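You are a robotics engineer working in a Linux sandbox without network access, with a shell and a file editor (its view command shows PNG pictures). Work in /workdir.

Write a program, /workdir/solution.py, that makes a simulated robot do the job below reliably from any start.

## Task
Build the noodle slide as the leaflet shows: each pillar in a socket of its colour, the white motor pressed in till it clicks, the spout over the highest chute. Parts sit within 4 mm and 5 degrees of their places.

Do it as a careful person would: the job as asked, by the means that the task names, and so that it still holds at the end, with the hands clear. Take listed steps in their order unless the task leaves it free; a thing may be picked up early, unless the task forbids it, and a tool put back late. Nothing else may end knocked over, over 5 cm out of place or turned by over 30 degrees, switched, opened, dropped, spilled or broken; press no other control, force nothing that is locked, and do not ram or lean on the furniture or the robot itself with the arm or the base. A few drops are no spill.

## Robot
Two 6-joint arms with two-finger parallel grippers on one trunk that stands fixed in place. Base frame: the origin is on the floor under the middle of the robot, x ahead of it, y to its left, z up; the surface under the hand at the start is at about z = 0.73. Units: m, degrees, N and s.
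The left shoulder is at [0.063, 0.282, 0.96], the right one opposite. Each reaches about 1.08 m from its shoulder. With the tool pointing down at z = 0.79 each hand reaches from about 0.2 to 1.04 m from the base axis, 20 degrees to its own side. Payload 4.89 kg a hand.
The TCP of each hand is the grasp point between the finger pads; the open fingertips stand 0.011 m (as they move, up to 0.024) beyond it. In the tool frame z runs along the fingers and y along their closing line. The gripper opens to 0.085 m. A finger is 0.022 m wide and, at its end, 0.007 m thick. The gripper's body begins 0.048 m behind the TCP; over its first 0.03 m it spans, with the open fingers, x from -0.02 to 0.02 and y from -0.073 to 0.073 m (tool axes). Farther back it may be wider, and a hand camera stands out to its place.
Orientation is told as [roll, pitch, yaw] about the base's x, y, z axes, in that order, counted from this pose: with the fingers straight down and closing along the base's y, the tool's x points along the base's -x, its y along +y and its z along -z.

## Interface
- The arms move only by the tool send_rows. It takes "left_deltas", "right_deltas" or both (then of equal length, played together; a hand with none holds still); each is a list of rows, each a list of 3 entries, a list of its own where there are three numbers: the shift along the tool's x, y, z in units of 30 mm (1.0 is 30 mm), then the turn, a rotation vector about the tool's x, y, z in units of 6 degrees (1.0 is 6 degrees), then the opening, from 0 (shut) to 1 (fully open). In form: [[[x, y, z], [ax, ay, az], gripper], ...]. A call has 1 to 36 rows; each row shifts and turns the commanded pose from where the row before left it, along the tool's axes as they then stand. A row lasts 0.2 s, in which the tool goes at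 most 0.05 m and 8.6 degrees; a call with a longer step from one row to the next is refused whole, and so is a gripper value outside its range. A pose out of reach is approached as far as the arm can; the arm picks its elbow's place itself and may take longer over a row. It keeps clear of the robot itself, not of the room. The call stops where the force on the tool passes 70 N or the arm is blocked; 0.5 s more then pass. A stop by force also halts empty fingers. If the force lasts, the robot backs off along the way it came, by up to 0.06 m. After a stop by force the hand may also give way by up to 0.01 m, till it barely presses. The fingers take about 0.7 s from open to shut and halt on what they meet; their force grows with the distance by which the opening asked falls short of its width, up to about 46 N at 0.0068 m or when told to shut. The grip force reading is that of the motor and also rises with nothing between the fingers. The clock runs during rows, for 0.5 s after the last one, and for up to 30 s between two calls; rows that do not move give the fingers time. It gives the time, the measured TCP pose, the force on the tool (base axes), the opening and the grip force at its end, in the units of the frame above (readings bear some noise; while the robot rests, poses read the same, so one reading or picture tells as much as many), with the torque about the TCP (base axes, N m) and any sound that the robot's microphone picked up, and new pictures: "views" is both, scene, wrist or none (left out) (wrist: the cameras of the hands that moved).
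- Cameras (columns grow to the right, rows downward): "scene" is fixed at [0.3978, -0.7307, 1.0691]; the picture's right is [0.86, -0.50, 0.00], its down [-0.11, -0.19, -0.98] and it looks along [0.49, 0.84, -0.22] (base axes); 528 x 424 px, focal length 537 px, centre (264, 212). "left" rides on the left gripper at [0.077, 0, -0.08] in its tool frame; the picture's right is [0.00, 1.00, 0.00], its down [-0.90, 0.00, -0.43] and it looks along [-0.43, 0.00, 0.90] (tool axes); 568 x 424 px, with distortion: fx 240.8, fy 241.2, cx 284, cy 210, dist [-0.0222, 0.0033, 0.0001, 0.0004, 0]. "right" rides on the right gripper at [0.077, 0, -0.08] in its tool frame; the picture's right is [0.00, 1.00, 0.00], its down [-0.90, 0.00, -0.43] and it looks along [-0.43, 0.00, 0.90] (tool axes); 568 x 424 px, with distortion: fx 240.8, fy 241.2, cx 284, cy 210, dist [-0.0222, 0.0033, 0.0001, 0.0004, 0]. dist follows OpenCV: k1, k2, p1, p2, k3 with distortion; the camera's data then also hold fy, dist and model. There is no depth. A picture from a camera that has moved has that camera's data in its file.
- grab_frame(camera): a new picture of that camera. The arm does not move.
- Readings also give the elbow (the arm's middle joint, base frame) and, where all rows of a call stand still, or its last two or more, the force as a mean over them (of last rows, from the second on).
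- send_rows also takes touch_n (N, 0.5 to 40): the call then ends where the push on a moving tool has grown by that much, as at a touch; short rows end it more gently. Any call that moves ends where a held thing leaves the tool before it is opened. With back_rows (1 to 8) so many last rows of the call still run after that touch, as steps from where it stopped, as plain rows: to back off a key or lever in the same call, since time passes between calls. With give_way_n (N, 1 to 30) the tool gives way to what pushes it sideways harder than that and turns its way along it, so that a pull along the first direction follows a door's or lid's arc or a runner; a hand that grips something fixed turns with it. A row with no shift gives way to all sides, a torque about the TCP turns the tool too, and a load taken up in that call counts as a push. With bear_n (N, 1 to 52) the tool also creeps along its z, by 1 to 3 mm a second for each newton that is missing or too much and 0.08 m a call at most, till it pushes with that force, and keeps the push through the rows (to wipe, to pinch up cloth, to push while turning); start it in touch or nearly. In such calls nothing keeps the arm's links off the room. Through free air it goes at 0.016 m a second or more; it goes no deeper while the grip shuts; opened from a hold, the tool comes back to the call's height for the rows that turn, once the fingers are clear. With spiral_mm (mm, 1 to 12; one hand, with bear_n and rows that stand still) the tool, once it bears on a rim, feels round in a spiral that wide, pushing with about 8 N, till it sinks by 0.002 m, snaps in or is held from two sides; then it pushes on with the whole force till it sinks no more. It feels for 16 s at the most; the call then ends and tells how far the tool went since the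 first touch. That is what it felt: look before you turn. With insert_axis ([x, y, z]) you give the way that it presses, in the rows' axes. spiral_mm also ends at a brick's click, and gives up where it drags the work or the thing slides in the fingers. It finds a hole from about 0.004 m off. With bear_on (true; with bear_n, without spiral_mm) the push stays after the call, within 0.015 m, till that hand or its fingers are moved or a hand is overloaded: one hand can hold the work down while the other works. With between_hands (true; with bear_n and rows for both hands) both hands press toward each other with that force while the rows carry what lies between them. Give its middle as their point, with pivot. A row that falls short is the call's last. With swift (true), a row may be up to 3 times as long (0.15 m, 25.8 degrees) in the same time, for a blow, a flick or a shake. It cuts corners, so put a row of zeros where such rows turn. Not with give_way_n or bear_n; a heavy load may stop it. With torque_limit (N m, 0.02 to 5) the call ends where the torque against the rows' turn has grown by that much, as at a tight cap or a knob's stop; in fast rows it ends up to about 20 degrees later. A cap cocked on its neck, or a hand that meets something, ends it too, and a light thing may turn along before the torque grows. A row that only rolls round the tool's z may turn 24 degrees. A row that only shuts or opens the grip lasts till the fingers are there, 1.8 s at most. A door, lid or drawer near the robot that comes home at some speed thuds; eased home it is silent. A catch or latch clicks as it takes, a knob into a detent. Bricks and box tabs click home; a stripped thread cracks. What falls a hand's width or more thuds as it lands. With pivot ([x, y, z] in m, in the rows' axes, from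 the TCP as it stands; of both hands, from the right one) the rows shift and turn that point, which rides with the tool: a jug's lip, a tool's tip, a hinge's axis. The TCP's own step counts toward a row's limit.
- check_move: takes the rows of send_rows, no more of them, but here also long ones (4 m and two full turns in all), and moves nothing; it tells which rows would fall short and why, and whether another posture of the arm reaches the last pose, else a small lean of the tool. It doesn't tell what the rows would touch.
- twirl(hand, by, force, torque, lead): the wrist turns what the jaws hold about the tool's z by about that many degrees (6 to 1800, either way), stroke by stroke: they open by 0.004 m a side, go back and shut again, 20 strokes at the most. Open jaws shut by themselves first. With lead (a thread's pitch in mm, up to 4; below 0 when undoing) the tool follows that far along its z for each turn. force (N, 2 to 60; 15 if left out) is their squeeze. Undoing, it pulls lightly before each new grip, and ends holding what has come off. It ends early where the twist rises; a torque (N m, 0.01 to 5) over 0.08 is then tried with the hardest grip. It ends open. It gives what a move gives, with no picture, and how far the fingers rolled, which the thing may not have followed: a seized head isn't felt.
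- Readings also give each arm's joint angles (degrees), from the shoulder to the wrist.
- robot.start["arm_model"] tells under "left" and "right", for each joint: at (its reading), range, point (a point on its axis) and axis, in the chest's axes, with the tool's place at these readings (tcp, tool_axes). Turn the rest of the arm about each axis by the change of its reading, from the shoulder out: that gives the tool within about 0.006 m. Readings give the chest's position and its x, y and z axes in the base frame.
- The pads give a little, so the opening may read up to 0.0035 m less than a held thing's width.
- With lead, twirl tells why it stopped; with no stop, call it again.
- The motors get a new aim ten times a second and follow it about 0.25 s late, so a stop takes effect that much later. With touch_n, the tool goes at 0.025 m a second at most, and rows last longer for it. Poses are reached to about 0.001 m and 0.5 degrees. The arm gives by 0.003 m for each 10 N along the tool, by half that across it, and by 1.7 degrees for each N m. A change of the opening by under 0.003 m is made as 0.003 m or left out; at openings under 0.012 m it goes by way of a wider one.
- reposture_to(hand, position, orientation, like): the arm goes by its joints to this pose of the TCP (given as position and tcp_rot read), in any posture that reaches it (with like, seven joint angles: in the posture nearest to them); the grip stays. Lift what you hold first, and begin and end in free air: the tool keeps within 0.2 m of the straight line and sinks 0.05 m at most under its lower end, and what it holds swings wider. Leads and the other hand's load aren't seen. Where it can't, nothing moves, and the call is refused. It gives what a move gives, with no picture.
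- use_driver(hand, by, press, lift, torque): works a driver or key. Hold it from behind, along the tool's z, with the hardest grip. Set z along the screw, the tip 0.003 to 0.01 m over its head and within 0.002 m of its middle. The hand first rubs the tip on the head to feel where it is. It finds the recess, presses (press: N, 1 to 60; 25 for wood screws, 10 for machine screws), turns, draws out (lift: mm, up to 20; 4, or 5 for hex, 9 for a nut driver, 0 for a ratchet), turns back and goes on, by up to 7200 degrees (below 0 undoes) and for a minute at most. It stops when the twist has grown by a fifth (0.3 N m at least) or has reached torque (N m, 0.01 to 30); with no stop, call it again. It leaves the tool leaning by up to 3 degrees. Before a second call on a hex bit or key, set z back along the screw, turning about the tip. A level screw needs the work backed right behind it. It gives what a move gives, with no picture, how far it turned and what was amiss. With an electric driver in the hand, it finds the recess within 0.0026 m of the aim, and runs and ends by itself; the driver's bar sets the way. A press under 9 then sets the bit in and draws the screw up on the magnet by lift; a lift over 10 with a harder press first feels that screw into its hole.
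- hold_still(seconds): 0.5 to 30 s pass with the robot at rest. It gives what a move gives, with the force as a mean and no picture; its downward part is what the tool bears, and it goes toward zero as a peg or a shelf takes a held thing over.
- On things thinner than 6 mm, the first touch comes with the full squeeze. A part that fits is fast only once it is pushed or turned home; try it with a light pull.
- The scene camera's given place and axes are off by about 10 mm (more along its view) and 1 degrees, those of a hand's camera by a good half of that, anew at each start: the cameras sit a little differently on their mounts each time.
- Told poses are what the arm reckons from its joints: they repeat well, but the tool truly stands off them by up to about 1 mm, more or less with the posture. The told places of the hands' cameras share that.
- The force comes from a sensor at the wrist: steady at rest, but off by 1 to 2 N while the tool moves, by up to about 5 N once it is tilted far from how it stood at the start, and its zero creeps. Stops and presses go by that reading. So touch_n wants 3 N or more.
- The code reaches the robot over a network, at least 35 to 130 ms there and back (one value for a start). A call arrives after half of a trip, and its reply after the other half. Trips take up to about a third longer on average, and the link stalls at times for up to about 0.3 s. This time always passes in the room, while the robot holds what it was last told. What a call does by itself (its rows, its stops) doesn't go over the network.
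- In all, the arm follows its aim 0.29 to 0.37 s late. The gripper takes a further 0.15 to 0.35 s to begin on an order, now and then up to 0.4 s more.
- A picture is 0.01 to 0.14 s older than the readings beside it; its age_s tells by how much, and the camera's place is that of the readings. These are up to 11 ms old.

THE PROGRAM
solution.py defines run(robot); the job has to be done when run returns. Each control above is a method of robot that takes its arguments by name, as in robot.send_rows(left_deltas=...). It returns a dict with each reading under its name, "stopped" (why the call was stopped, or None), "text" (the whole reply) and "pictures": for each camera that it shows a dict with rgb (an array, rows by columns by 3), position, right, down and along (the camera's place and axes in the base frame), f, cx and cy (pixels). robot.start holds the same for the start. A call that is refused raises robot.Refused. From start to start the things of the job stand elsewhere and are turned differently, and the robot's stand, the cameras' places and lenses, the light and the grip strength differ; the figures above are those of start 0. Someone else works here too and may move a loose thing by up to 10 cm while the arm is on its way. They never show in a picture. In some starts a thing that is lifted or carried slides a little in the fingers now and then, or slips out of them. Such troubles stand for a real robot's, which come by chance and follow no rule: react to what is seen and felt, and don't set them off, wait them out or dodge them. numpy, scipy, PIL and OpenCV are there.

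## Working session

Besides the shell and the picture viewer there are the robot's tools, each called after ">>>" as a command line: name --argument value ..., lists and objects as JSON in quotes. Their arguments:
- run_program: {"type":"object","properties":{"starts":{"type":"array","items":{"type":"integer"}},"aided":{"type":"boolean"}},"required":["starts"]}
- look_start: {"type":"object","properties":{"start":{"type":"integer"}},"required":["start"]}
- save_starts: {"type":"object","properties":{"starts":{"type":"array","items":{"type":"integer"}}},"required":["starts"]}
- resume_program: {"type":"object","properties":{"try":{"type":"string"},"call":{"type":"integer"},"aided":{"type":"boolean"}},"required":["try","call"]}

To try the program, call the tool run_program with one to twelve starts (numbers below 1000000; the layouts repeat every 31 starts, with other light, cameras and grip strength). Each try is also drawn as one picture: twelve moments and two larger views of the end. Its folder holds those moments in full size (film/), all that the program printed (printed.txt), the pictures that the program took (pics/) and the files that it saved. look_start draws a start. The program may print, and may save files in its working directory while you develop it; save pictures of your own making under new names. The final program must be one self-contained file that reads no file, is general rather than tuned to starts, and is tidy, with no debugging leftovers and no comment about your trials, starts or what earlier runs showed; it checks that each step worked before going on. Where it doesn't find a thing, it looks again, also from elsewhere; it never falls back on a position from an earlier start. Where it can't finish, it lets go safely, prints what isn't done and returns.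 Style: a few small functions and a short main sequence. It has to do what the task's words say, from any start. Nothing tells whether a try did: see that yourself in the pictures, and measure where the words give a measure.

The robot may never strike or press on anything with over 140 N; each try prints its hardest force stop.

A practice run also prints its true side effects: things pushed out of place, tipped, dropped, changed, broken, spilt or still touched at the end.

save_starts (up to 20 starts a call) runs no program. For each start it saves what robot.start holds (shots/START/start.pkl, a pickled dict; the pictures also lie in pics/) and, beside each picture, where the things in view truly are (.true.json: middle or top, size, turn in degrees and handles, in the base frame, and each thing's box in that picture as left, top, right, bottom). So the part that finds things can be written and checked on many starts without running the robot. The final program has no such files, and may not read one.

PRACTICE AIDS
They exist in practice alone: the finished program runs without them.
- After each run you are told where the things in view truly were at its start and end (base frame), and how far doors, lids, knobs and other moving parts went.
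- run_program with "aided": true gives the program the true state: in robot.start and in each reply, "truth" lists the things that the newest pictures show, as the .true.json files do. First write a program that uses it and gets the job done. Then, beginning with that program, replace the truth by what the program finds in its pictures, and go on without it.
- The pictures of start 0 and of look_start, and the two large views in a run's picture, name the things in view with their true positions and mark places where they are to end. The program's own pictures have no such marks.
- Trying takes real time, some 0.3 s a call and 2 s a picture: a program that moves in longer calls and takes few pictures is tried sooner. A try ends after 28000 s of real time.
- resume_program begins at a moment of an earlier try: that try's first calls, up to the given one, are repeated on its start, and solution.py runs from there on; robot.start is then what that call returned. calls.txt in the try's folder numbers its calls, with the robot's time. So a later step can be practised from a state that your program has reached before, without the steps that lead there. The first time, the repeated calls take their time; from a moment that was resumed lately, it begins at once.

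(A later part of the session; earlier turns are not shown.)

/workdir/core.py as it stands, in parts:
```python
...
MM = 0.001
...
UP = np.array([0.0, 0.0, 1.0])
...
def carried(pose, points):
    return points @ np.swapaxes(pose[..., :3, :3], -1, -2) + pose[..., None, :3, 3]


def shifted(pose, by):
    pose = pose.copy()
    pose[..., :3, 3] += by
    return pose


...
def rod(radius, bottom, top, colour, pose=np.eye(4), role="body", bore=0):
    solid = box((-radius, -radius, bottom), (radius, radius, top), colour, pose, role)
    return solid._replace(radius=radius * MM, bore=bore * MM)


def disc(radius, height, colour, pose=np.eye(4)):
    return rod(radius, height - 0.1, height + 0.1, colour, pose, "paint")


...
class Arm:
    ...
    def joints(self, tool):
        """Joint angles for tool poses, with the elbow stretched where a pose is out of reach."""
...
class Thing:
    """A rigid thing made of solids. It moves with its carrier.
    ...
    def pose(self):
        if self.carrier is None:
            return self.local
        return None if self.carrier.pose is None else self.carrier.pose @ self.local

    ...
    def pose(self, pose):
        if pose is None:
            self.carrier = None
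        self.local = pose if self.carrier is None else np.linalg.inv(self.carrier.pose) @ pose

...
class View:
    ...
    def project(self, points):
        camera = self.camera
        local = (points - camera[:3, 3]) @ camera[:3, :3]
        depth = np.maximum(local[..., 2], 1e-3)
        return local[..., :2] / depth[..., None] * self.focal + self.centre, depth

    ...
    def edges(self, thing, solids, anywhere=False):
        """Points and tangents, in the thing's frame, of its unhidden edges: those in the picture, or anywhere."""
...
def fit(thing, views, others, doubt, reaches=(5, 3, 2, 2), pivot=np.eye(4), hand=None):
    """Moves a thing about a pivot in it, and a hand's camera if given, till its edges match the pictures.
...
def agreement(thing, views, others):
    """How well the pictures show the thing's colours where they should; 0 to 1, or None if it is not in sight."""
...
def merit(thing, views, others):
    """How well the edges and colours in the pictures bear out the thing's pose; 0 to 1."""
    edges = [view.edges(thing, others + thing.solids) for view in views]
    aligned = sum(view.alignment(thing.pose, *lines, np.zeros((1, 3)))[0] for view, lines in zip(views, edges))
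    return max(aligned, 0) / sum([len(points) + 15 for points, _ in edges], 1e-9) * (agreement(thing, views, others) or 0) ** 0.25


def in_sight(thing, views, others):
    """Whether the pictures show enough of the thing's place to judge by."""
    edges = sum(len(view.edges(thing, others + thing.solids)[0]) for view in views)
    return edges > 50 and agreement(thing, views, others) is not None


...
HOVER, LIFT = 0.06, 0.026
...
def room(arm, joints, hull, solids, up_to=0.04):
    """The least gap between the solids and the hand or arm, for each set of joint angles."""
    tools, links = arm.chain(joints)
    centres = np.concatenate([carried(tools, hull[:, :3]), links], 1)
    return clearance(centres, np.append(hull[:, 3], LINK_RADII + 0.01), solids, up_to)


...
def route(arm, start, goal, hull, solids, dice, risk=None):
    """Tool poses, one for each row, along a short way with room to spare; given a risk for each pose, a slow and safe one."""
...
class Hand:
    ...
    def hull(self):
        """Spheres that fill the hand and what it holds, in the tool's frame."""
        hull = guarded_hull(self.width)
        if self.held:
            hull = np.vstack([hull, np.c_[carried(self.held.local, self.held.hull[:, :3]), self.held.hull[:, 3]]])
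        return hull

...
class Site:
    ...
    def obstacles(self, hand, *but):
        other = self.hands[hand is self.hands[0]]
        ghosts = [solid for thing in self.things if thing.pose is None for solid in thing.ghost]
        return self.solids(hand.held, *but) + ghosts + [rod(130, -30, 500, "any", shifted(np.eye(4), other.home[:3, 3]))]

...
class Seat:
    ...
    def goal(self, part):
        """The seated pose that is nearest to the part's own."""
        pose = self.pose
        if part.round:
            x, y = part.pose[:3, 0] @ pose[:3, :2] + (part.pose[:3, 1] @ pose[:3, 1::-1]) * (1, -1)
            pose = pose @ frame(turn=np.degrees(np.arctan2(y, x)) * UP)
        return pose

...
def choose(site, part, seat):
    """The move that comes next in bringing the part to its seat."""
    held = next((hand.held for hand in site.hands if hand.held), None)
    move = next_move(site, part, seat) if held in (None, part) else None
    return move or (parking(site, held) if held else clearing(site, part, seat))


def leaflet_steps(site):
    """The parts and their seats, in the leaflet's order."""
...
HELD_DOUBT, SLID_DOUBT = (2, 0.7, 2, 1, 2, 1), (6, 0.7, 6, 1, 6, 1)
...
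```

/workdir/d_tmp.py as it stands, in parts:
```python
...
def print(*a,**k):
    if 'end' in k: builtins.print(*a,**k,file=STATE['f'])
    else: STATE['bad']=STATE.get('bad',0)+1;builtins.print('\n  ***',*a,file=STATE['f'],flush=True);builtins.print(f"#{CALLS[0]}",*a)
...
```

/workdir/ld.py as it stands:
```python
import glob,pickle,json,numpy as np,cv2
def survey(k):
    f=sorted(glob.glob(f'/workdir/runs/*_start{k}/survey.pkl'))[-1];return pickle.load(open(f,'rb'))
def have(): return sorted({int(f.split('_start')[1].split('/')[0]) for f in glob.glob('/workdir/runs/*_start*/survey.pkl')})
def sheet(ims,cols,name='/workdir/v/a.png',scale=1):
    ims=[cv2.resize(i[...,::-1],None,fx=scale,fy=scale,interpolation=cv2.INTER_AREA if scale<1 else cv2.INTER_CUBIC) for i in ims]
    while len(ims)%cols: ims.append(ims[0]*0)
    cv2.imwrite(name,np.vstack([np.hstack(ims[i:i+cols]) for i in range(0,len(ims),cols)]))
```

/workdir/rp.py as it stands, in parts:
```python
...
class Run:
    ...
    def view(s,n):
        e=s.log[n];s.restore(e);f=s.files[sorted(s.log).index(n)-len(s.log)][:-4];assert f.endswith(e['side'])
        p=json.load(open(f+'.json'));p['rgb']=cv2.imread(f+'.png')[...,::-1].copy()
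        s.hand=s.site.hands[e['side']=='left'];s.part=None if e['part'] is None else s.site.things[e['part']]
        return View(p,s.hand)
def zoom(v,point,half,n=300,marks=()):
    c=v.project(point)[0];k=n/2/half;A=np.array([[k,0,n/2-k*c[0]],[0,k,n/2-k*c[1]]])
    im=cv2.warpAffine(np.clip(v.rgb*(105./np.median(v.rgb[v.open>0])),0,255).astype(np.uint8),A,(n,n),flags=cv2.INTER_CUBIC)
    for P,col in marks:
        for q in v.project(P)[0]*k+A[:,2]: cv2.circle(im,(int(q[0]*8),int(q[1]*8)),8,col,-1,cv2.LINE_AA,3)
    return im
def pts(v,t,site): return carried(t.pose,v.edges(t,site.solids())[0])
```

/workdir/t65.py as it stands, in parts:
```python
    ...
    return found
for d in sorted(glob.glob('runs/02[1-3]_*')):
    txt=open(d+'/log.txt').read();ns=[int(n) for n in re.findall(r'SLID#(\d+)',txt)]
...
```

```bash
cd /workdir; grep -H "\*\*\*" runs/01[5-9]*/log.txt runs/02*/log.txt | grep -v "cpu\|forced" | sed 's/runs\///; s/\/log.txt: *\*\*\*//' | uniq -c | cut -c1-150; echo; grep -c "bear12" runs/02[1-3]*/log.txt | tr '\n' ' '; cat src/f_plan.py
```

```text
      1 015_start12 spout: it does not sit right; trying again
      4 015_start12 spout: the spout is not to be found; trying again
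      1 015_start12 enough
      1 015_start15 red pillar: the right hand did not arrive: stopped in row 9 (right hand): the held thing left the tool; the commanded pose is now 
      1 015_start15 red pillar: it has left the fingers; trying again
      3 015_start15 red pillar: the red pillar is not to be found; trying again
      1 015_start15 enough
      2 015_start2 spout: it is not where it was; trying again
      1 015_start2 spout: it does not sit right; trying again
      1 015_start2 spout: the spout is not to be found; trying again
      1 015_start2 spout: it is not where it was; trying again
      1 015_start2 enough
      1 015_start6 black pillar: the right hand did not arrive: stopped in row 21 (right hand): the held thing left the tool; the commanded pose is no
      1 015_start6 black pillar: it has left the fingers; trying again
      3 015_start6 black pillar: the black pillar is not to be found; trying again
      1 015_start6 enough
      1 016_start12 enough
      1 016_start16 motor: the left hand did not arrive: stopped in row 5 (left hand): the held thing left the tool; the commanded pose is now the mea
      1 016_start16 motor: it has left the fingers; trying again
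      1 016_start18 dish: it has shifted; trying again
      1 016_start19 spout: it does not go in; trying again
      1 016_start2 basket: it has shifted; trying again
      1 016_start2 basket: the left hand did not arrive: out of reach; trying again
      2 016_start2 basket: it has shifted; trying again
      1 016_start2 basket: it does not sit right; trying again
      1 016_start2 enough
      5 016_start30 motor: the right hand did not arrive: out of reach; trying again
      1 016_start30 enough
      2 016_start6 dish: it has shifted; trying again
      1 019_start20 spout: it does not sit right
      1 019_start20 Stopped, as the spout could not be placed. Not built in: spout, black pillar, dish.
      3 019_start21 spout: it does not go in
      1 019_start22 spout: it has left the fingers
      1 019_start43 enough
      1 019_start61 riser: it does not sit right
      1 019_start61 riser: it has left the fingers
      6 019_start61 riser: no place to look from
      1 019_start61 red pillar: the riser could not be placed
      1 019_start61 enough
      1 020_start26 basket: dropped
      1 020_start26 motor: dropped
      1 020_start26 red pillar: dropped
      7 020_start26 red pillar: no grip reaches both the part and its seat
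      1 020_start26 Stopped, as the red pillar could not be placed. Not built in: red pillar, red pillar, chute, yellow pillar, yellow pillar, chute, 
      1 020_start27 yellow pillar: dropped
      1 020_start27 chute: dropped
      2 020_start27 blue pillar: dropped
      7 020_start27 blue pillar: no grip reaches both the part and its seat
      1 020_start27 Stopped, as the blue pillar could not be placed. Not built in: blue pillar, chute, riser, riser, spout, black pillar, dish.
      1 020_start28 basket: dropped
      1 020_start28 red pillar: dropped
      1 020_start28 Stopped, as the red pillar could not be placed. Not built in: red pillar, chute, yellow pillar, yellow pillar, chute, white pillar
      1 020_start32 motor: the right hand did not arrive: stopped in row 7 (right hand): the held thing left the tool; the commanded pose is now the m
      1 020_start32 Stopped, as the motor could not be placed. Not built in: motor, red pillar, red pillar, chute, yellow pillar, yellow pillar, chute
      1 020_start34 chute: dropped
      1 020_start34 white pillar: dropped
      8 020_start34 white pillar: no grip reaches both the part and its seat
      1 020_start34 Stopped, as the white pillar could not be placed. Not built in: white pillar, chute, blue pillar, blue pillar, chute, riser, riser
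      1 020_start34 enough
      1 020_start36 basket: it is not where it was
      1 020_start36 motor: dropped
      1 020_start36 motor: the motor did not click
      1 020_start36 motor: the left hand did not arrive: stopped in row 17 (left hand): the held thing left the tool; the commanded pose is now the me
      5 020_start36 motor: no grip reaches both the part and its seat
      1 020_start36 Stopped, as the motor could not be placed. Not built in: motor, red pillar, red pillar, chute, yellow pillar, yellow pillar, chute
      1 020_start36 enough
      1 020_start38 basket: dropped
      1 020_start38 red pillar: dropped
      1 020_start38 yellow pillar: dropped
      1 020_start38 yellow pillar: the right hand did not arrive: stopped in row 22 (right hand): the held thing left the tool; the commanded pose is 
      8 020_start38 yellow pillar: no grip reaches both the part and its seat
      1 020_start38 Stopped, as the yellow pillar could not be placed. Not built in: yellow pillar, chute, white pillar, white pillar, chute, blue pil
      1 020_start38 enough
      1 020_start40 basket: dropped
      1 020_start40 motor: dropped
      7 020_start40 motor: no grip reaches both the part and its seat
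      1 020_start40 Stopped, as the motor could not be placed. Not built in: motor, red pillar, red pillar, chute, yellow pillar, yellow pillar, chute
      1 021_start42 basket: the fingers met something
      1 021_start42 basket: it is not where it was
      5 021_start42 motor: it is not where it was
      1 021_start42 enough
      1 021_start51 spout: it is not where it was
      1 021_start51 dish: it is not where it was
      1 021_start57 riser: the right hand did not arrive: stopped in row 17 (right hand): the held thing left the tool; the commanded pose is now the 
      1 021_start59 basket: it is not where it was
      1 021_start74 blue pillar: it has shifted
      1 021_start74 blue pillar: the left hand did not arrive: out of reach
      1 021_start92 riser: the tub is not where it was
      1 022_start105 riser: the left hand did not arrive: stopped in row 24 (left hand): the held thing left the tool; the commanded pose is now the m
      6 022_start105 riser: the tub is not where it was
      1 022_start105 enough
      6 022_start65 riser: the tub is not where it was
      1 022_start65 enough
      1 022_start69 riser: the tub is not where it was
      1 022_start69 Stopped, as the riser could not be placed. Not built in: riser, spout, black pillar, dish.
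      1 022_start70 basket: it is not where it was
      1 022_start70 spout: it does not sit right
      1 022_start71 riser: the tub is not where it was
      1 022_start73 spout: the left hand did not arrive: stopped in row 14 (left hand): the held thing left the tool; the commanded pose is now the me
      1 022_start73 spout: the tub is not where it was
      1 022_start73 Stopped, as the spout could not be placed. Not built in: spout, black pillar, dish.
      1 023_start100 motor: it is not where it was
      1 023_start104 blue pillar: no free way for the arm
      1 023_start136 red pillar: it has shifted
      1 023_start136 spout: the left hand did not arrive: stopped in row 6 (left hand): the held thing left the tool; the commanded pose is now the me
      1 023_start72 riser: the tub is not where it was
      1 023_start85 basket: it is not where it was
      5 023_start85 dish: it does not go in
      1 023_start85 enough

runs/021_start42/log.txt:0 runs/021_start45/log.txt:0 runs/021_start51/log.txt:0 runs/021_start57/log.txt:0 runs/021_start58/log.txt:0 runs/021_start59/log.txt:0 runs/021_start74/log.txt:1 runs/021_start92/log.txt:0 runs/022_start105/log.txt:0 runs/022_start63/log.txt:0 runs/022_start65/log.txt:0 runs/022_start66/log.txt:0 runs/022_start69/log.txt:0 runs/022_start70/log.txt:0 runs/022_start71/log.txt:0 runs/022_start73/log.txt:0 runs/023_start100/log.txt:0 runs/023_start104/log.txt:0 runs/023_start136/log.txt:1 runs/023_start72/log.txt:0 runs/023_start75/log.txt:0 runs/023_start79/log.txt:0 runs/023_start85/log.txt:5 runs/023_start96/log.txt:0 

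# ---------------------------------------------------------------- planning

HOVER, LIFT = 0.06, 0.026
SLACKS = (0.018, 0.008, 0.004)  # by how much the open fingers are wider than the part: as a rule, and in tight places


def backed(tools, by):
    return shifted(tools, -by * tools[..., :3, 2])


def room(arm, joints, hull, solids, up_to=0.04):
    """The least gap between the solids and the hand or arm, for each set of joint angles."""
    tools, links = arm.chain(joints)
    centres = np.concatenate([carried(tools, hull[:, :3]), links], 1)
    return clearance(centres, np.append(hull[:, 3], LINK_RADII + 0.01), solids, up_to)


def guarded_hull(opening):
    """The hand's hull, wider by a margin that grows from the fingertips back."""
    hull = hand_hull(opening).copy()
    hull[:, 3] += np.clip((-0.008 - hull[:, 2]) * 0.08, 0, 0.007)
    return hull


def tool_costs(arm, tools, width, slack, rise, solids):
    """The cost of taking a part or leaving it at each pose of the tool; inf where that can't be."""
    costs, hull = np.full(len(tools), np.inf), guarded_hull(width)
    index = np.flatnonzero((tools[:, 2, :3] @ hull[:, :3].T + tools[:, 2, 3:] - hull[:, 3]).min(1) > TABLE_Z)
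    tools = tools[index]
    stages = [(tools, width + slack), (tools, width), (shifted(tools, rise * UP), width),
              (backed(tools, HOVER), width + slack), (backed(tools, HOVER / 2), width + slack)]
    joints = arm.joints(np.array([tools_ for tools_, _ in stages]))
    alive = np.flatnonzero(arm.allowed(joints).all(0) & (np.ptp(joints, axis=0).max(1) < 0.8))
    gaps = np.full(len(tools), 0.012)
    for (_, opening), stage in zip(stages, joints):
        gaps[alive] = np.minimum(gaps[alive], room(arm, stage[alive], guarded_hull(opening), solids, 0.012))
        alive = alive[gaps[alive] > 0.0005]
    elbow, bend, roll = joints[..., 2].min(0), joints[0, :, 4], joints[0, :, 5]
    strain = 3 * np.maximum(1 - elbow / 0.6, 0) + 0.5 * np.cos(bend) ** 2 + 0.15 * roll ** 2 + 2 * (1 + tools[:, 2, 2])
    costs[index[alive]] = (strain + 3 * (1 - gaps / 0.012) ** 2)[alive]
    return costs


def grip_costs(arm, part, poses, grips, slack, solids):
    """The cost of each grip for each pose of the part."""
    costs = np.empty((len(poses), len(grips)))
    for width in set(grips["width"]):
        tools = (poses[:, None] @ grips["pose"][grips["width"] == width]).reshape(-1, 4, 4)
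        costs[:, grips["width"] == width] = tool_costs(arm, tools, width, slack, part.depth + LIFT, solids).reshape(len(poses), -1)
    return costs


def leg(arm, start, end):
    """Joint angles from start to end, in steps of a third of what the tool may do in a row."""
    tools = arm.chain(np.linspace(start, end, 9))[0]
    steps = max(length(np.diff(tools[:, :3, 3], axis=0)).max() / 0.015, length(turn_between(tools[:-1], tools[1:])).max() / 2.6)
    return np.linspace(start, end, int(8 * steps) + 2)


def stepping_stones(arm, ends, dice):
    """Joint angles of the two ends of a way, of poses above and between them and of others high over the table."""
    tools = [shifted(tool, rise * UP + pull * unit((arm.base - tool[:3, 3]) * (1, 1, 0)))
             for tool in ends for rise in (0.04, 0.09, 0.15, 0.22, 0.3) for pull in (0, 0.25 * rise, 0.7 * rise)]
    tools += [backed(tool, by) for tool in ends for by in (0.05, 0.12)]
    tools += [shifted(tool, rise * UP + pull * unit((arm.base - tool[:3, 3]) * (1, 1, 0)))
              for tool in arm.chain(np.linspace(*arm.joints(np.array(ends)), 5)[1:-1])[0]
              for rise in (0, 0.05, 0.1, 0.17) for pull in (-0.07, 0, 0.07)]
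    for _ in range(16):
        tool = ends[dice.integers(2)] @ frame(turn=dice.normal(0, 15, 3))
        tool[:3, 3] = dice.uniform((0.45, -0.4, 0.95), (0.85, 0.5, 1.3))
        tools.append(tool)
    joints = arm.joints(np.array(tools))
    return np.vstack([arm.joints(np.array(ends)), joints[arm.allowed(joints)]])


def route(arm, start, goal, hull, solids, dice, risk=None):
    """Tool poses, one for each row, along a short way with room to spare; given a risk for each pose, a slow and safe one."""
    nodes = stepping_stones(arm, [start, goal], dice)
    gaps = room(arm, nodes, hull, solids)
    ends, tight = np.array([start, goal])[:, :3, 3], np.minimum(gaps[:2] - 0.001, 0.002)

    def free(joints, gaps):
        return gaps > np.where(length(arm.chain(joints)[0][:, None, :3, 3] - ends) < 0.08, tight, 0.002).min(1)
    nodes = nodes[free(nodes, gaps)]
    costs = 0.15 + length((nodes[:, None] - nodes) * (1, 1, 0.6, 0.4, 0.4, 0.2))
    if risk:
        risks = risk(arm.chain(nodes)[0])
        costs *= (risks[:, None] + risks) / 2
    legs = {}
    while True:
        spent, before = dijkstra(costs, indices=1, return_predecessors=True)
        if np.isinf(spent[0]):
            raise Trouble("no free way for the arm")
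        path = [0]
        while path[-1] != 1:
            path.append(before[path[-1]])
        pairs = list(zip(path, path[1:]))
        fresh = [pair for pair in pairs if pair not in legs]
        if not fresh:
            break
        for a, b in fresh:
            joints = leg(arm, nodes[a], nodes[b])
            gaps = room(arm, joints, hull, solids)
            nearness = 0.12 * (1 - gaps / 0.04) ** 2 + np.maximum(1 - gaps / 0.02, 0) ** 2
            costs[a, b] = costs[b, a] = costs[a, b] + nearness.sum() if free(joints, gaps).all() else np.inf
            legs[a, b], legs[b, a] = (joints, gaps), (joints[::-1], gaps[::-1])
    poses = []
    for joints, gaps in (legs[pair] for pair in pairs):
        index = 0
        while index < len(joints) - 1:
            index = min(index + int(np.clip(gaps[index:index + 5].min() / 0.009, 1, 2 if risk else 3)), len(joints) - 1)
            poses.append(arm.chain(joints[index])[0])
        poses += poses[-1:] * (1 if gaps[-1] > 0.03 else 2)
    return poses


def viewpoints(point, away):
    """Camera poses from which a point shows above the fingers."""
    leans = [np.eye(4)] + [spin @ frame(turn=(0, lean, 0)) for lean in (18, 36, 54) for spin in spins(10)]
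    aimed = np.array([lean @ TOOL_DOWN @ frame((0, 0, -share * away / MM)) for share in (1, 1.3, 1.7, 2.3) for lean in leans])
    return shifted(aimed[:, None] @ spins(12) @ frame(turn=(-12, 0, 0)), point)


def view_costs(hand, cameras, points, blinds, earlier):
    """How poor each camera pose is for seeing the points anew. Also gives the joint angles."""
    point, eyes = points.mean(0), cameras[:, 0, :3, 3]
    hidden = [np.mean(cast(eye, unit(points - eye), blinds)[0] < length(points - eye) - 0.003) for eye in eyes]
    away = length(eyes - point)
    costs = (6 * np.array(hidden) + 3 * np.log(away / away.min()) + (angle(eyes - point, UP) / 50) ** 2)[:, None]
    tools = cameras @ np.linalg.inv(hand.mount)
    for view in earlier:
        if view.sample(view.open, view.project(point)[0]):
            same_side = np.exp(-(angle(eyes - point, view.camera[:3, 3] - point) / 25) ** 2)
            same_turn = np.exp(-(angle(tools[..., :3, 1], view.tool[:3, 1]) / 55) ** 2) * (view.hand is hand)
            costs = costs + 2 * (same_side[:, None] + same_turn) * min(1, 1.3 * away.min() / length(view.camera[:3, 3] - point)) ** 2
    joints = hand.arm.joints(tools)
    costs = costs + length((joints - hand.arm.joints(hand.pose)) * (1, 1, 0.6, 0.6, 0.6, 0.3)) + 2 * (1 + tools[..., 2, 2])
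    return np.where(hand.arm.allowed(joints) & (joints[..., 2] > 0.3), costs, np.inf).ravel(), joints.reshape(-1, 6)
```

```bash
cd /workdir; grep -B4 -A4 "no free way" runs/023_start104/log.txt | cut -c1-260; echo; grep -B4 -A6 "riser: the tub" runs/023_start72/log.txt | cut -c1-260; echo; grep -h -o "tub:[0-9]*/[0-9.]*" runs/023*/log.txt | sed 's/tub://; s/\/.*//' | sort -n | uniq -c | head -20
```

```text
#272 607s chute l0/0 [735.3 387.5 768.6]  ght#275:58/0.3/0d f6:0.9 ght#279:56/0.2/0d f30:0.7 hold#284:53/0.5/-0.0d w41.4 
    put hold#286:49/0.0/-0.0d tub:66/0.7 f14:6.0 tub:66/0.4 ted#295:62/1.3/0d miss1.3/0.2 miss154.4/0.4 
#295 653s blue pillar r7/7 [ 840.9 -324.1  830.9]  ght#298:58/0.7/0d f6:1.0 ght#302:60/0.7/0d f30:1.2 hold#306:55/0.2/-0.4d w23.9 
    put 
  *** blue pillar: no free way for the arm

    put hold#309:48/0.5/-0.1d tub:53/0.4 f14:5.9 tub:50/0.1 ted#317:34/1.5/0d miss1.5/0.3 
  OVER chu:61/1.0/0d/n350 
  OVER chu:58/1.4/1d/n341 

#394 850s riser l30/30 [ 752.  -280.7  799.1]  ght#398:67/2.1/0d f6:0.2 ght#402:64/1.2/0d f30:0.5 hold#406:58/0.7/0.7d w27.9 
    put hold#408:54/0.1/0.1d tub:60/0.5 mot:64/0.3 f14:5.6 tub:58/0.4 mot:70/0.8 ted#417:59/0.4/0d miss0.4/0.5 miss547.5/0.3 
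#417 907s riser r22/22 [ 751.1 -400.5  799.5]  ght#421:69/0.2/0d f6:1.1 ght#425:65/0.4/0d f30:1.4 hold#430:63/1.0/0.4d w27.5 
    put SLID#432:59/3.7/-2.0d ris:56/0.5 f14:6.0 tub:0/1.5 
  *** riser: the tub is not where it was

  TRUTH#443 tub [720.  10. 748.] tilt0 off - 
  TRUTH#443 blue [805. -60. 837.] tilt0 off - 
  TRUTH#443 blue [805.  10. 837.] tilt0 off - 
  TRUTH#443 chute [805.  -7. 950.] tilt0 off - 
  TRUTH#443 white [ 750. -105.  814.] tilt0 off - 

      1 0
      1 33
      1 40
      1 41
      2 44
      4 45
      1 46
      4 47
      2 48
      4 49
      7 50
      3 51
      1 52
      8 53
      8 54
      5 55
      5 56
      8 57
      7 58
      9 59
```

```bash
cd /workdir; cat > t66.py <<'E'
from rp import *
R=Run('023_start72');ns=[n for n in R.log if 430<=n<=441];print(ns);ims=[]
for n in ns[-2:]:
    v=R.view(n);s=R.site;t=s.tub
    P=pts(v,t,s);print(n,len(P),in_sight(t,[v],s.solids(t)),merit(t,[v],s.solids(t)),agreement(t,[v],s.solids(t)))
    im=np.clip(v.rgb*(105./np.median(v.rgb[v.open>0])),0,255).astype(np.uint8).copy()
    for q in v.project(P)[0]: cv2.circle(im,(int(q[0]),int(q[1])),1,(255,0,0),-1)
    ims.append(im)
sheet(ims,2,scale=1.2)
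R=Run('023_start104');v=R.view(306);s=R.site;h=R.hand;print(h.pose,h.held.centre, h.held.pose)
solids=s.obstacles(h);hull=h.hull();j=h.arm.joints(h.pose[None]);print('room',room(h.arm,j,hull,solids),np.degrees(j))
seat=[st for p,st in leaflet_steps(s) if p is h.held][0]
mv=choose(s,h.held,seat);goal=shifted(mv.tool,(h.held.depth+LIFT)*UP);jg=h.arm.joints(goal[None]);print(goal,room(h.arm,jg,hull,solids),np.degrees(jg))
ok=0
for k in range(10):
    try: print(len(route(h.arm,h.pose,goal,hull,solids,np.random.default_rng(k),functools.partial(s.fall_risk,h.held))))
    except Trouble as e: print(e)
E
python t66.py
```

```text
[430, 432, 440]
432 72 False 0.0 None
440 122 True 0.3703950009040086 0.183202614379085
[[-0.99 -0.   -0.13  0.84]
 [-0.    1.   -0.01 -0.32]
 [ 0.13 -0.01 -0.99  0.95]
 [ 0.    0.    0.    1.  ]] [ 0.84 -0.32  0.88] [[ 1.   -0.    0.01  0.84]
 [ 0.    1.    0.01 -0.32]
 [-0.01 -0.01  1.    0.78]
 [ 0.    0.    0.    1.  ]]
room [0.02] [[-2.42 48.43 47.04  7.17 90.8  -2.4 ]]
[[ 0.   -1.    0.    0.8 ]
 [-0.99 -0.   -0.12  0.01]
 [ 0.12 -0.   -0.99  0.96]
 [ 0.    0.    0.    1.  ]] [0.01] [[ 22.87  58.72  27.98   2.63  96.32 -67.14]]
63
46
66
59
40
42
43
43
44
56
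```

View /workdir/v/a.png

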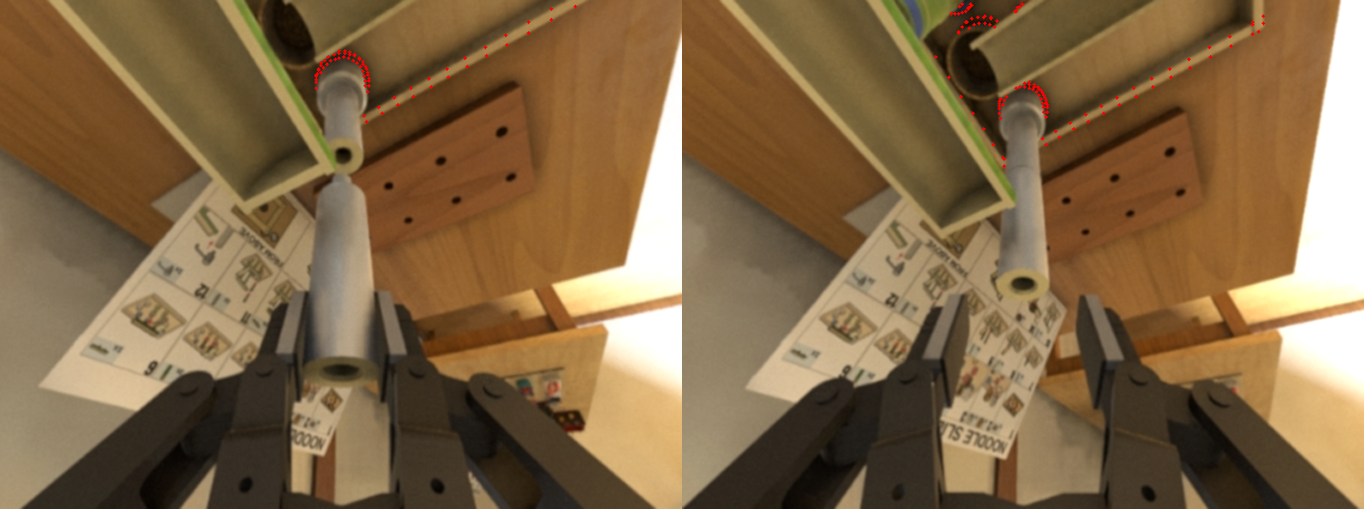

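```bash
cd /workdir; cat > t67.py <<'E'
from rp import *
import os
cases=[]
for d in sorted(glob.glob('runs/02[1-3]_*')):
    R=Run(os.path.basename(d));di=R.site.things.index(R.site.kit['dish'][0])
    ns=[n for n,e in R.log.items() if e['things'][di][1] in('left','right')][:2]
    for n in ns:
        v=R.view(n);cases.append((d[5:],n,v,R.hand,R.hand.held.pose,R.hand.held.local,R.hand.mount))
print(len(cases))
def dish(peg=-15,r=5.5,top=21.7,R=27.8,inner=25.3,band=5.5,foot=19.9,fz=0):
    return Thing('dish',[rod(R, band, top, "red"), rod(foot-.1, fz+0.1, band, "red", role="filler"), disc(foot, fz, "any"), rod(r, peg, 0, "any"),disc(inner, top, "green")],round_=True)
def score(**k):
    t=dish(**k);ms=[]
    for d,n,v,h,p,l,m in cases:
        h.mount=m;t.pose=p;ms.append(fit(t,[v],[],HELD_DOUBT,(4,3,2,2),np.linalg.inv(l)))
    return np.mean(ms)
for k,vals in dict(peg=[-16,-15,-14,-13,-12,-11],r=[5,5.5,6],top=[21.2,21.7,22.2],inner=[24.8,25.3,25.8],band=[4.5,5,5.5,6,6.5],foot=[19,19.9,21],fz=[-1,0,1]).items():
    print(k,[(x,round(score(**{k:x}),3)) for x in vals],flush=True)
ims=[]
for d,n,v,h,p,l,m in cases[::2][:16]:
    h.mount=m;t=dish();t.pose=p;fit(t,[v],[],HELD_DOUBT,(4,3,2,2),np.linalg.inv(l))
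    ims.append(zoom(v,t.centre,70,330,[(carried(t.pose,v.edges(t,t.solids)[0]),(255,255,0))]))
sheet(ims,4)
E
python t67.py
```

```text
38
peg [(-16, np.float64(0.692)), (-15, np.float64(0.694)), (-14, np.float64(0.699)), (-13, np.float64(0.714)), (-12, np.float64(0.706)), (-11, np.float64(0.705))]
r [(5, np.float64(0.694)), (5.5, np.float64(0.694)), (6, np.float64(0.692))]
top [(21.2, np.float64(0.686)), (21.7, np.float64(0.694)), (22.2, np.float64(0.67))]
inner [(24.8, np.float64(0.62)), (25.3, np.float64(0.694)), (25.8, np.float64(0.556))]
band [(4.5, np.float64(0.637)), (5, np.float64(0.672)), (5.5, np.float64(0.694)), (6, np.float64(0.685)), (6.5, np.float64(0.656))]
foot [(19, np.float64(0.693)), (19.9, np.float64(0.694)), (21, np.float64(0.697))]
fz [(-1, np.float64(0.696)), (0, np.float64(0.694)), (1, np.float64(0.697))]
```

View /workdir/v/a.png

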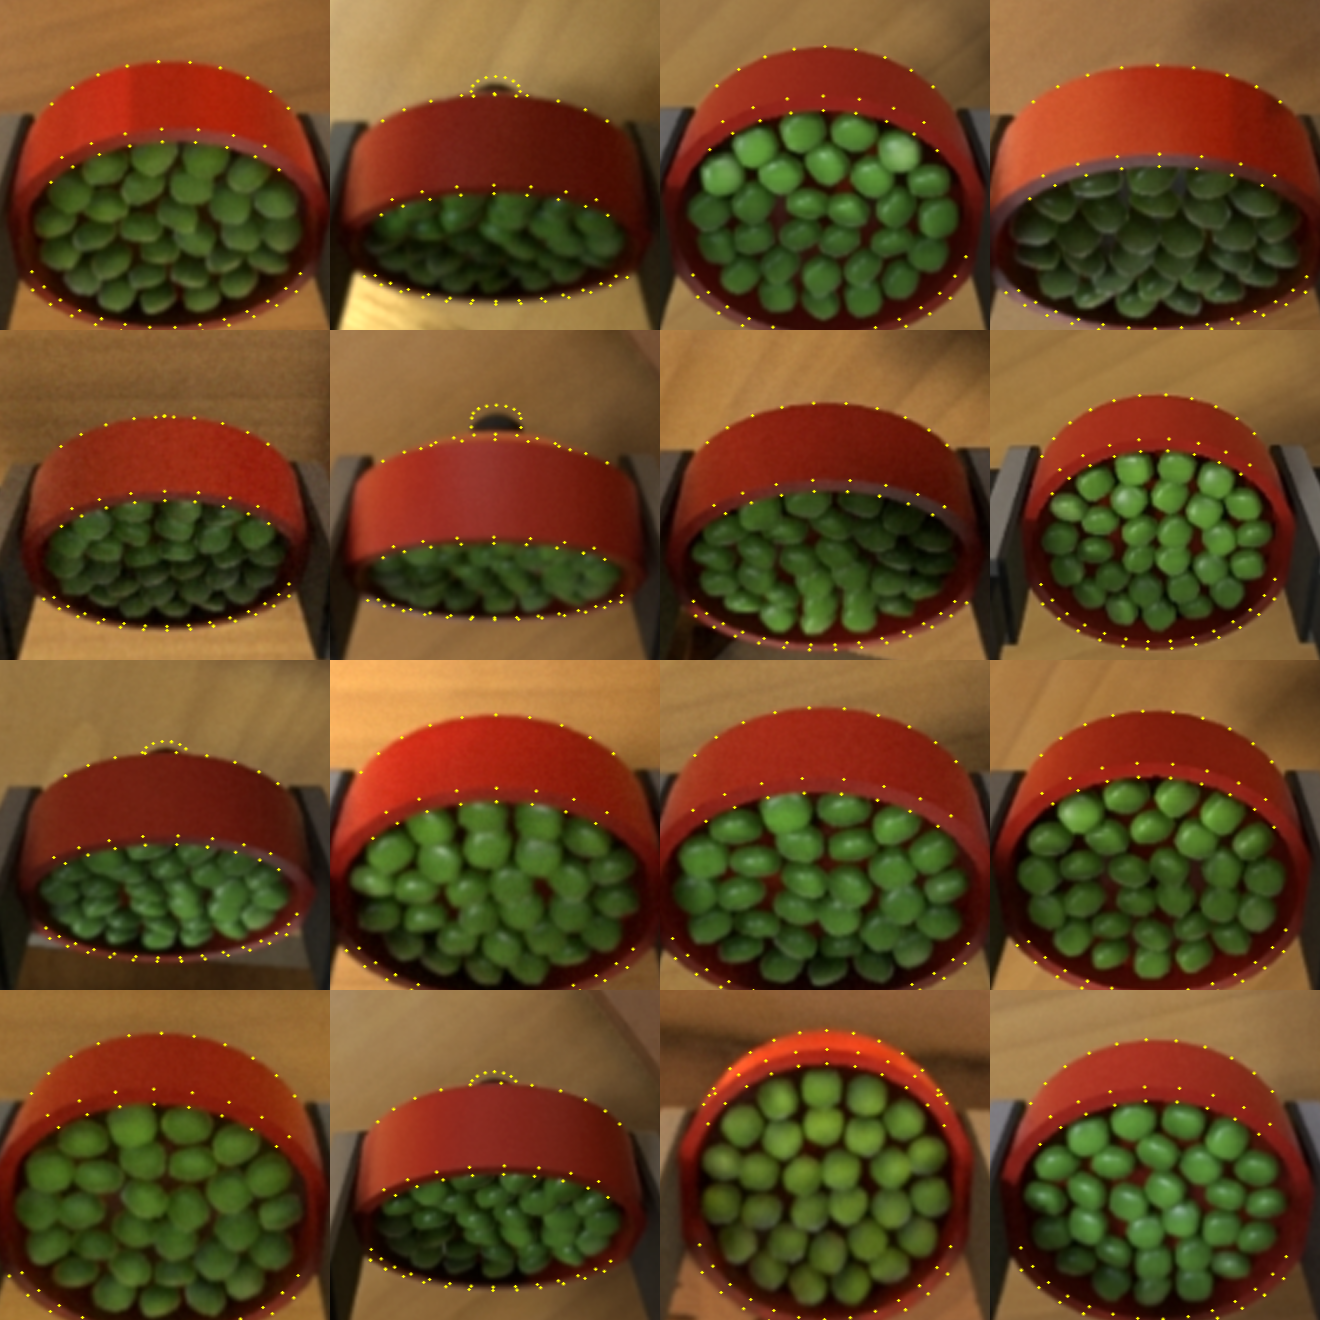

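```bash
cd /workdir; cat > t68.py <<'E'
from rp import *
import os
kinds=['riser','red','spout','chute'];cases={k:[] for k in kinds}
for d in sorted(glob.glob('runs/02[23]_*')):
    R=Run(os.path.basename(d))
    for k in kinds:
        di=R.site.things.index(R.site.kit[k][0])
        for n in [n for n,e in R.log.items() if e['things'][di][1] in('left','right')][:1]:
            v=R.view(n);cases[k].append((d[5:],n,v,R.hand,R.hand.held.pose,R.hand.held.local,R.hand.mount))
def score(k,idx,dz):
    t0=R.site.kit[k][0];shape=[s._replace(low=s.low+dz*MM*UP) if i in idx else s for i,s in enumerate(t0.shape)]
    t=Thing(k,shape);ms=[]
    for d,n,v,h,p,l,m in cases[k]:
        h.mount=m;t.pose=p;ms.append(fit(t,[v],[],HELD_DOUBT,(4,3,2,2),np.linalg.inv(l)))
    return float(np.mean(ms).round(3))
for k,idx in (('riser',[1]),('red',[0]),('spout',[1]),('chute',[10,12])):
    print(k,[(dz,score(k,idx,dz)) for dz in (-1,0,1,2,3,4)],flush=True)
ims=[]
for k in kinds:
  for d,n,v,h,p,l,m in cases[k][:12:3]:
    h.mount=m;t=R.site.kit[k][0];t.carrier=None;t.pose=p;fit(t,[v],[],HELD_DOUBT,(4,3,2,2),np.linalg.inv(l))
    ims.append(zoom(v,carried(t.pose,np.array([0,0,-.005]))[0],50,330,[(carried(t.pose,v.edges(t,t.solids)[0]),(255,0,0))]))
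sheet(ims,4)
E
python t68.py
```

```text
riser [(-1, 0.598), (0, 0.62), (1, 0.607), (2, 0.588), (3, 0.575), (4, 0.545)]
red [(-1, 0.589), (0, 0.61), (1, 0.613), (2, 0.611), (3, 0.583), (4, 0.546)]
spout [(-1, 0.631), (0, 0.664), (1, 0.656), (2, 0.606), (3, 0.599), (4, 0.607)]
chute [(-1, 0.722), (0, 0.722), (1, 0.722), (2, 0.722), (3, 0.722), (4, 0.722)]
```

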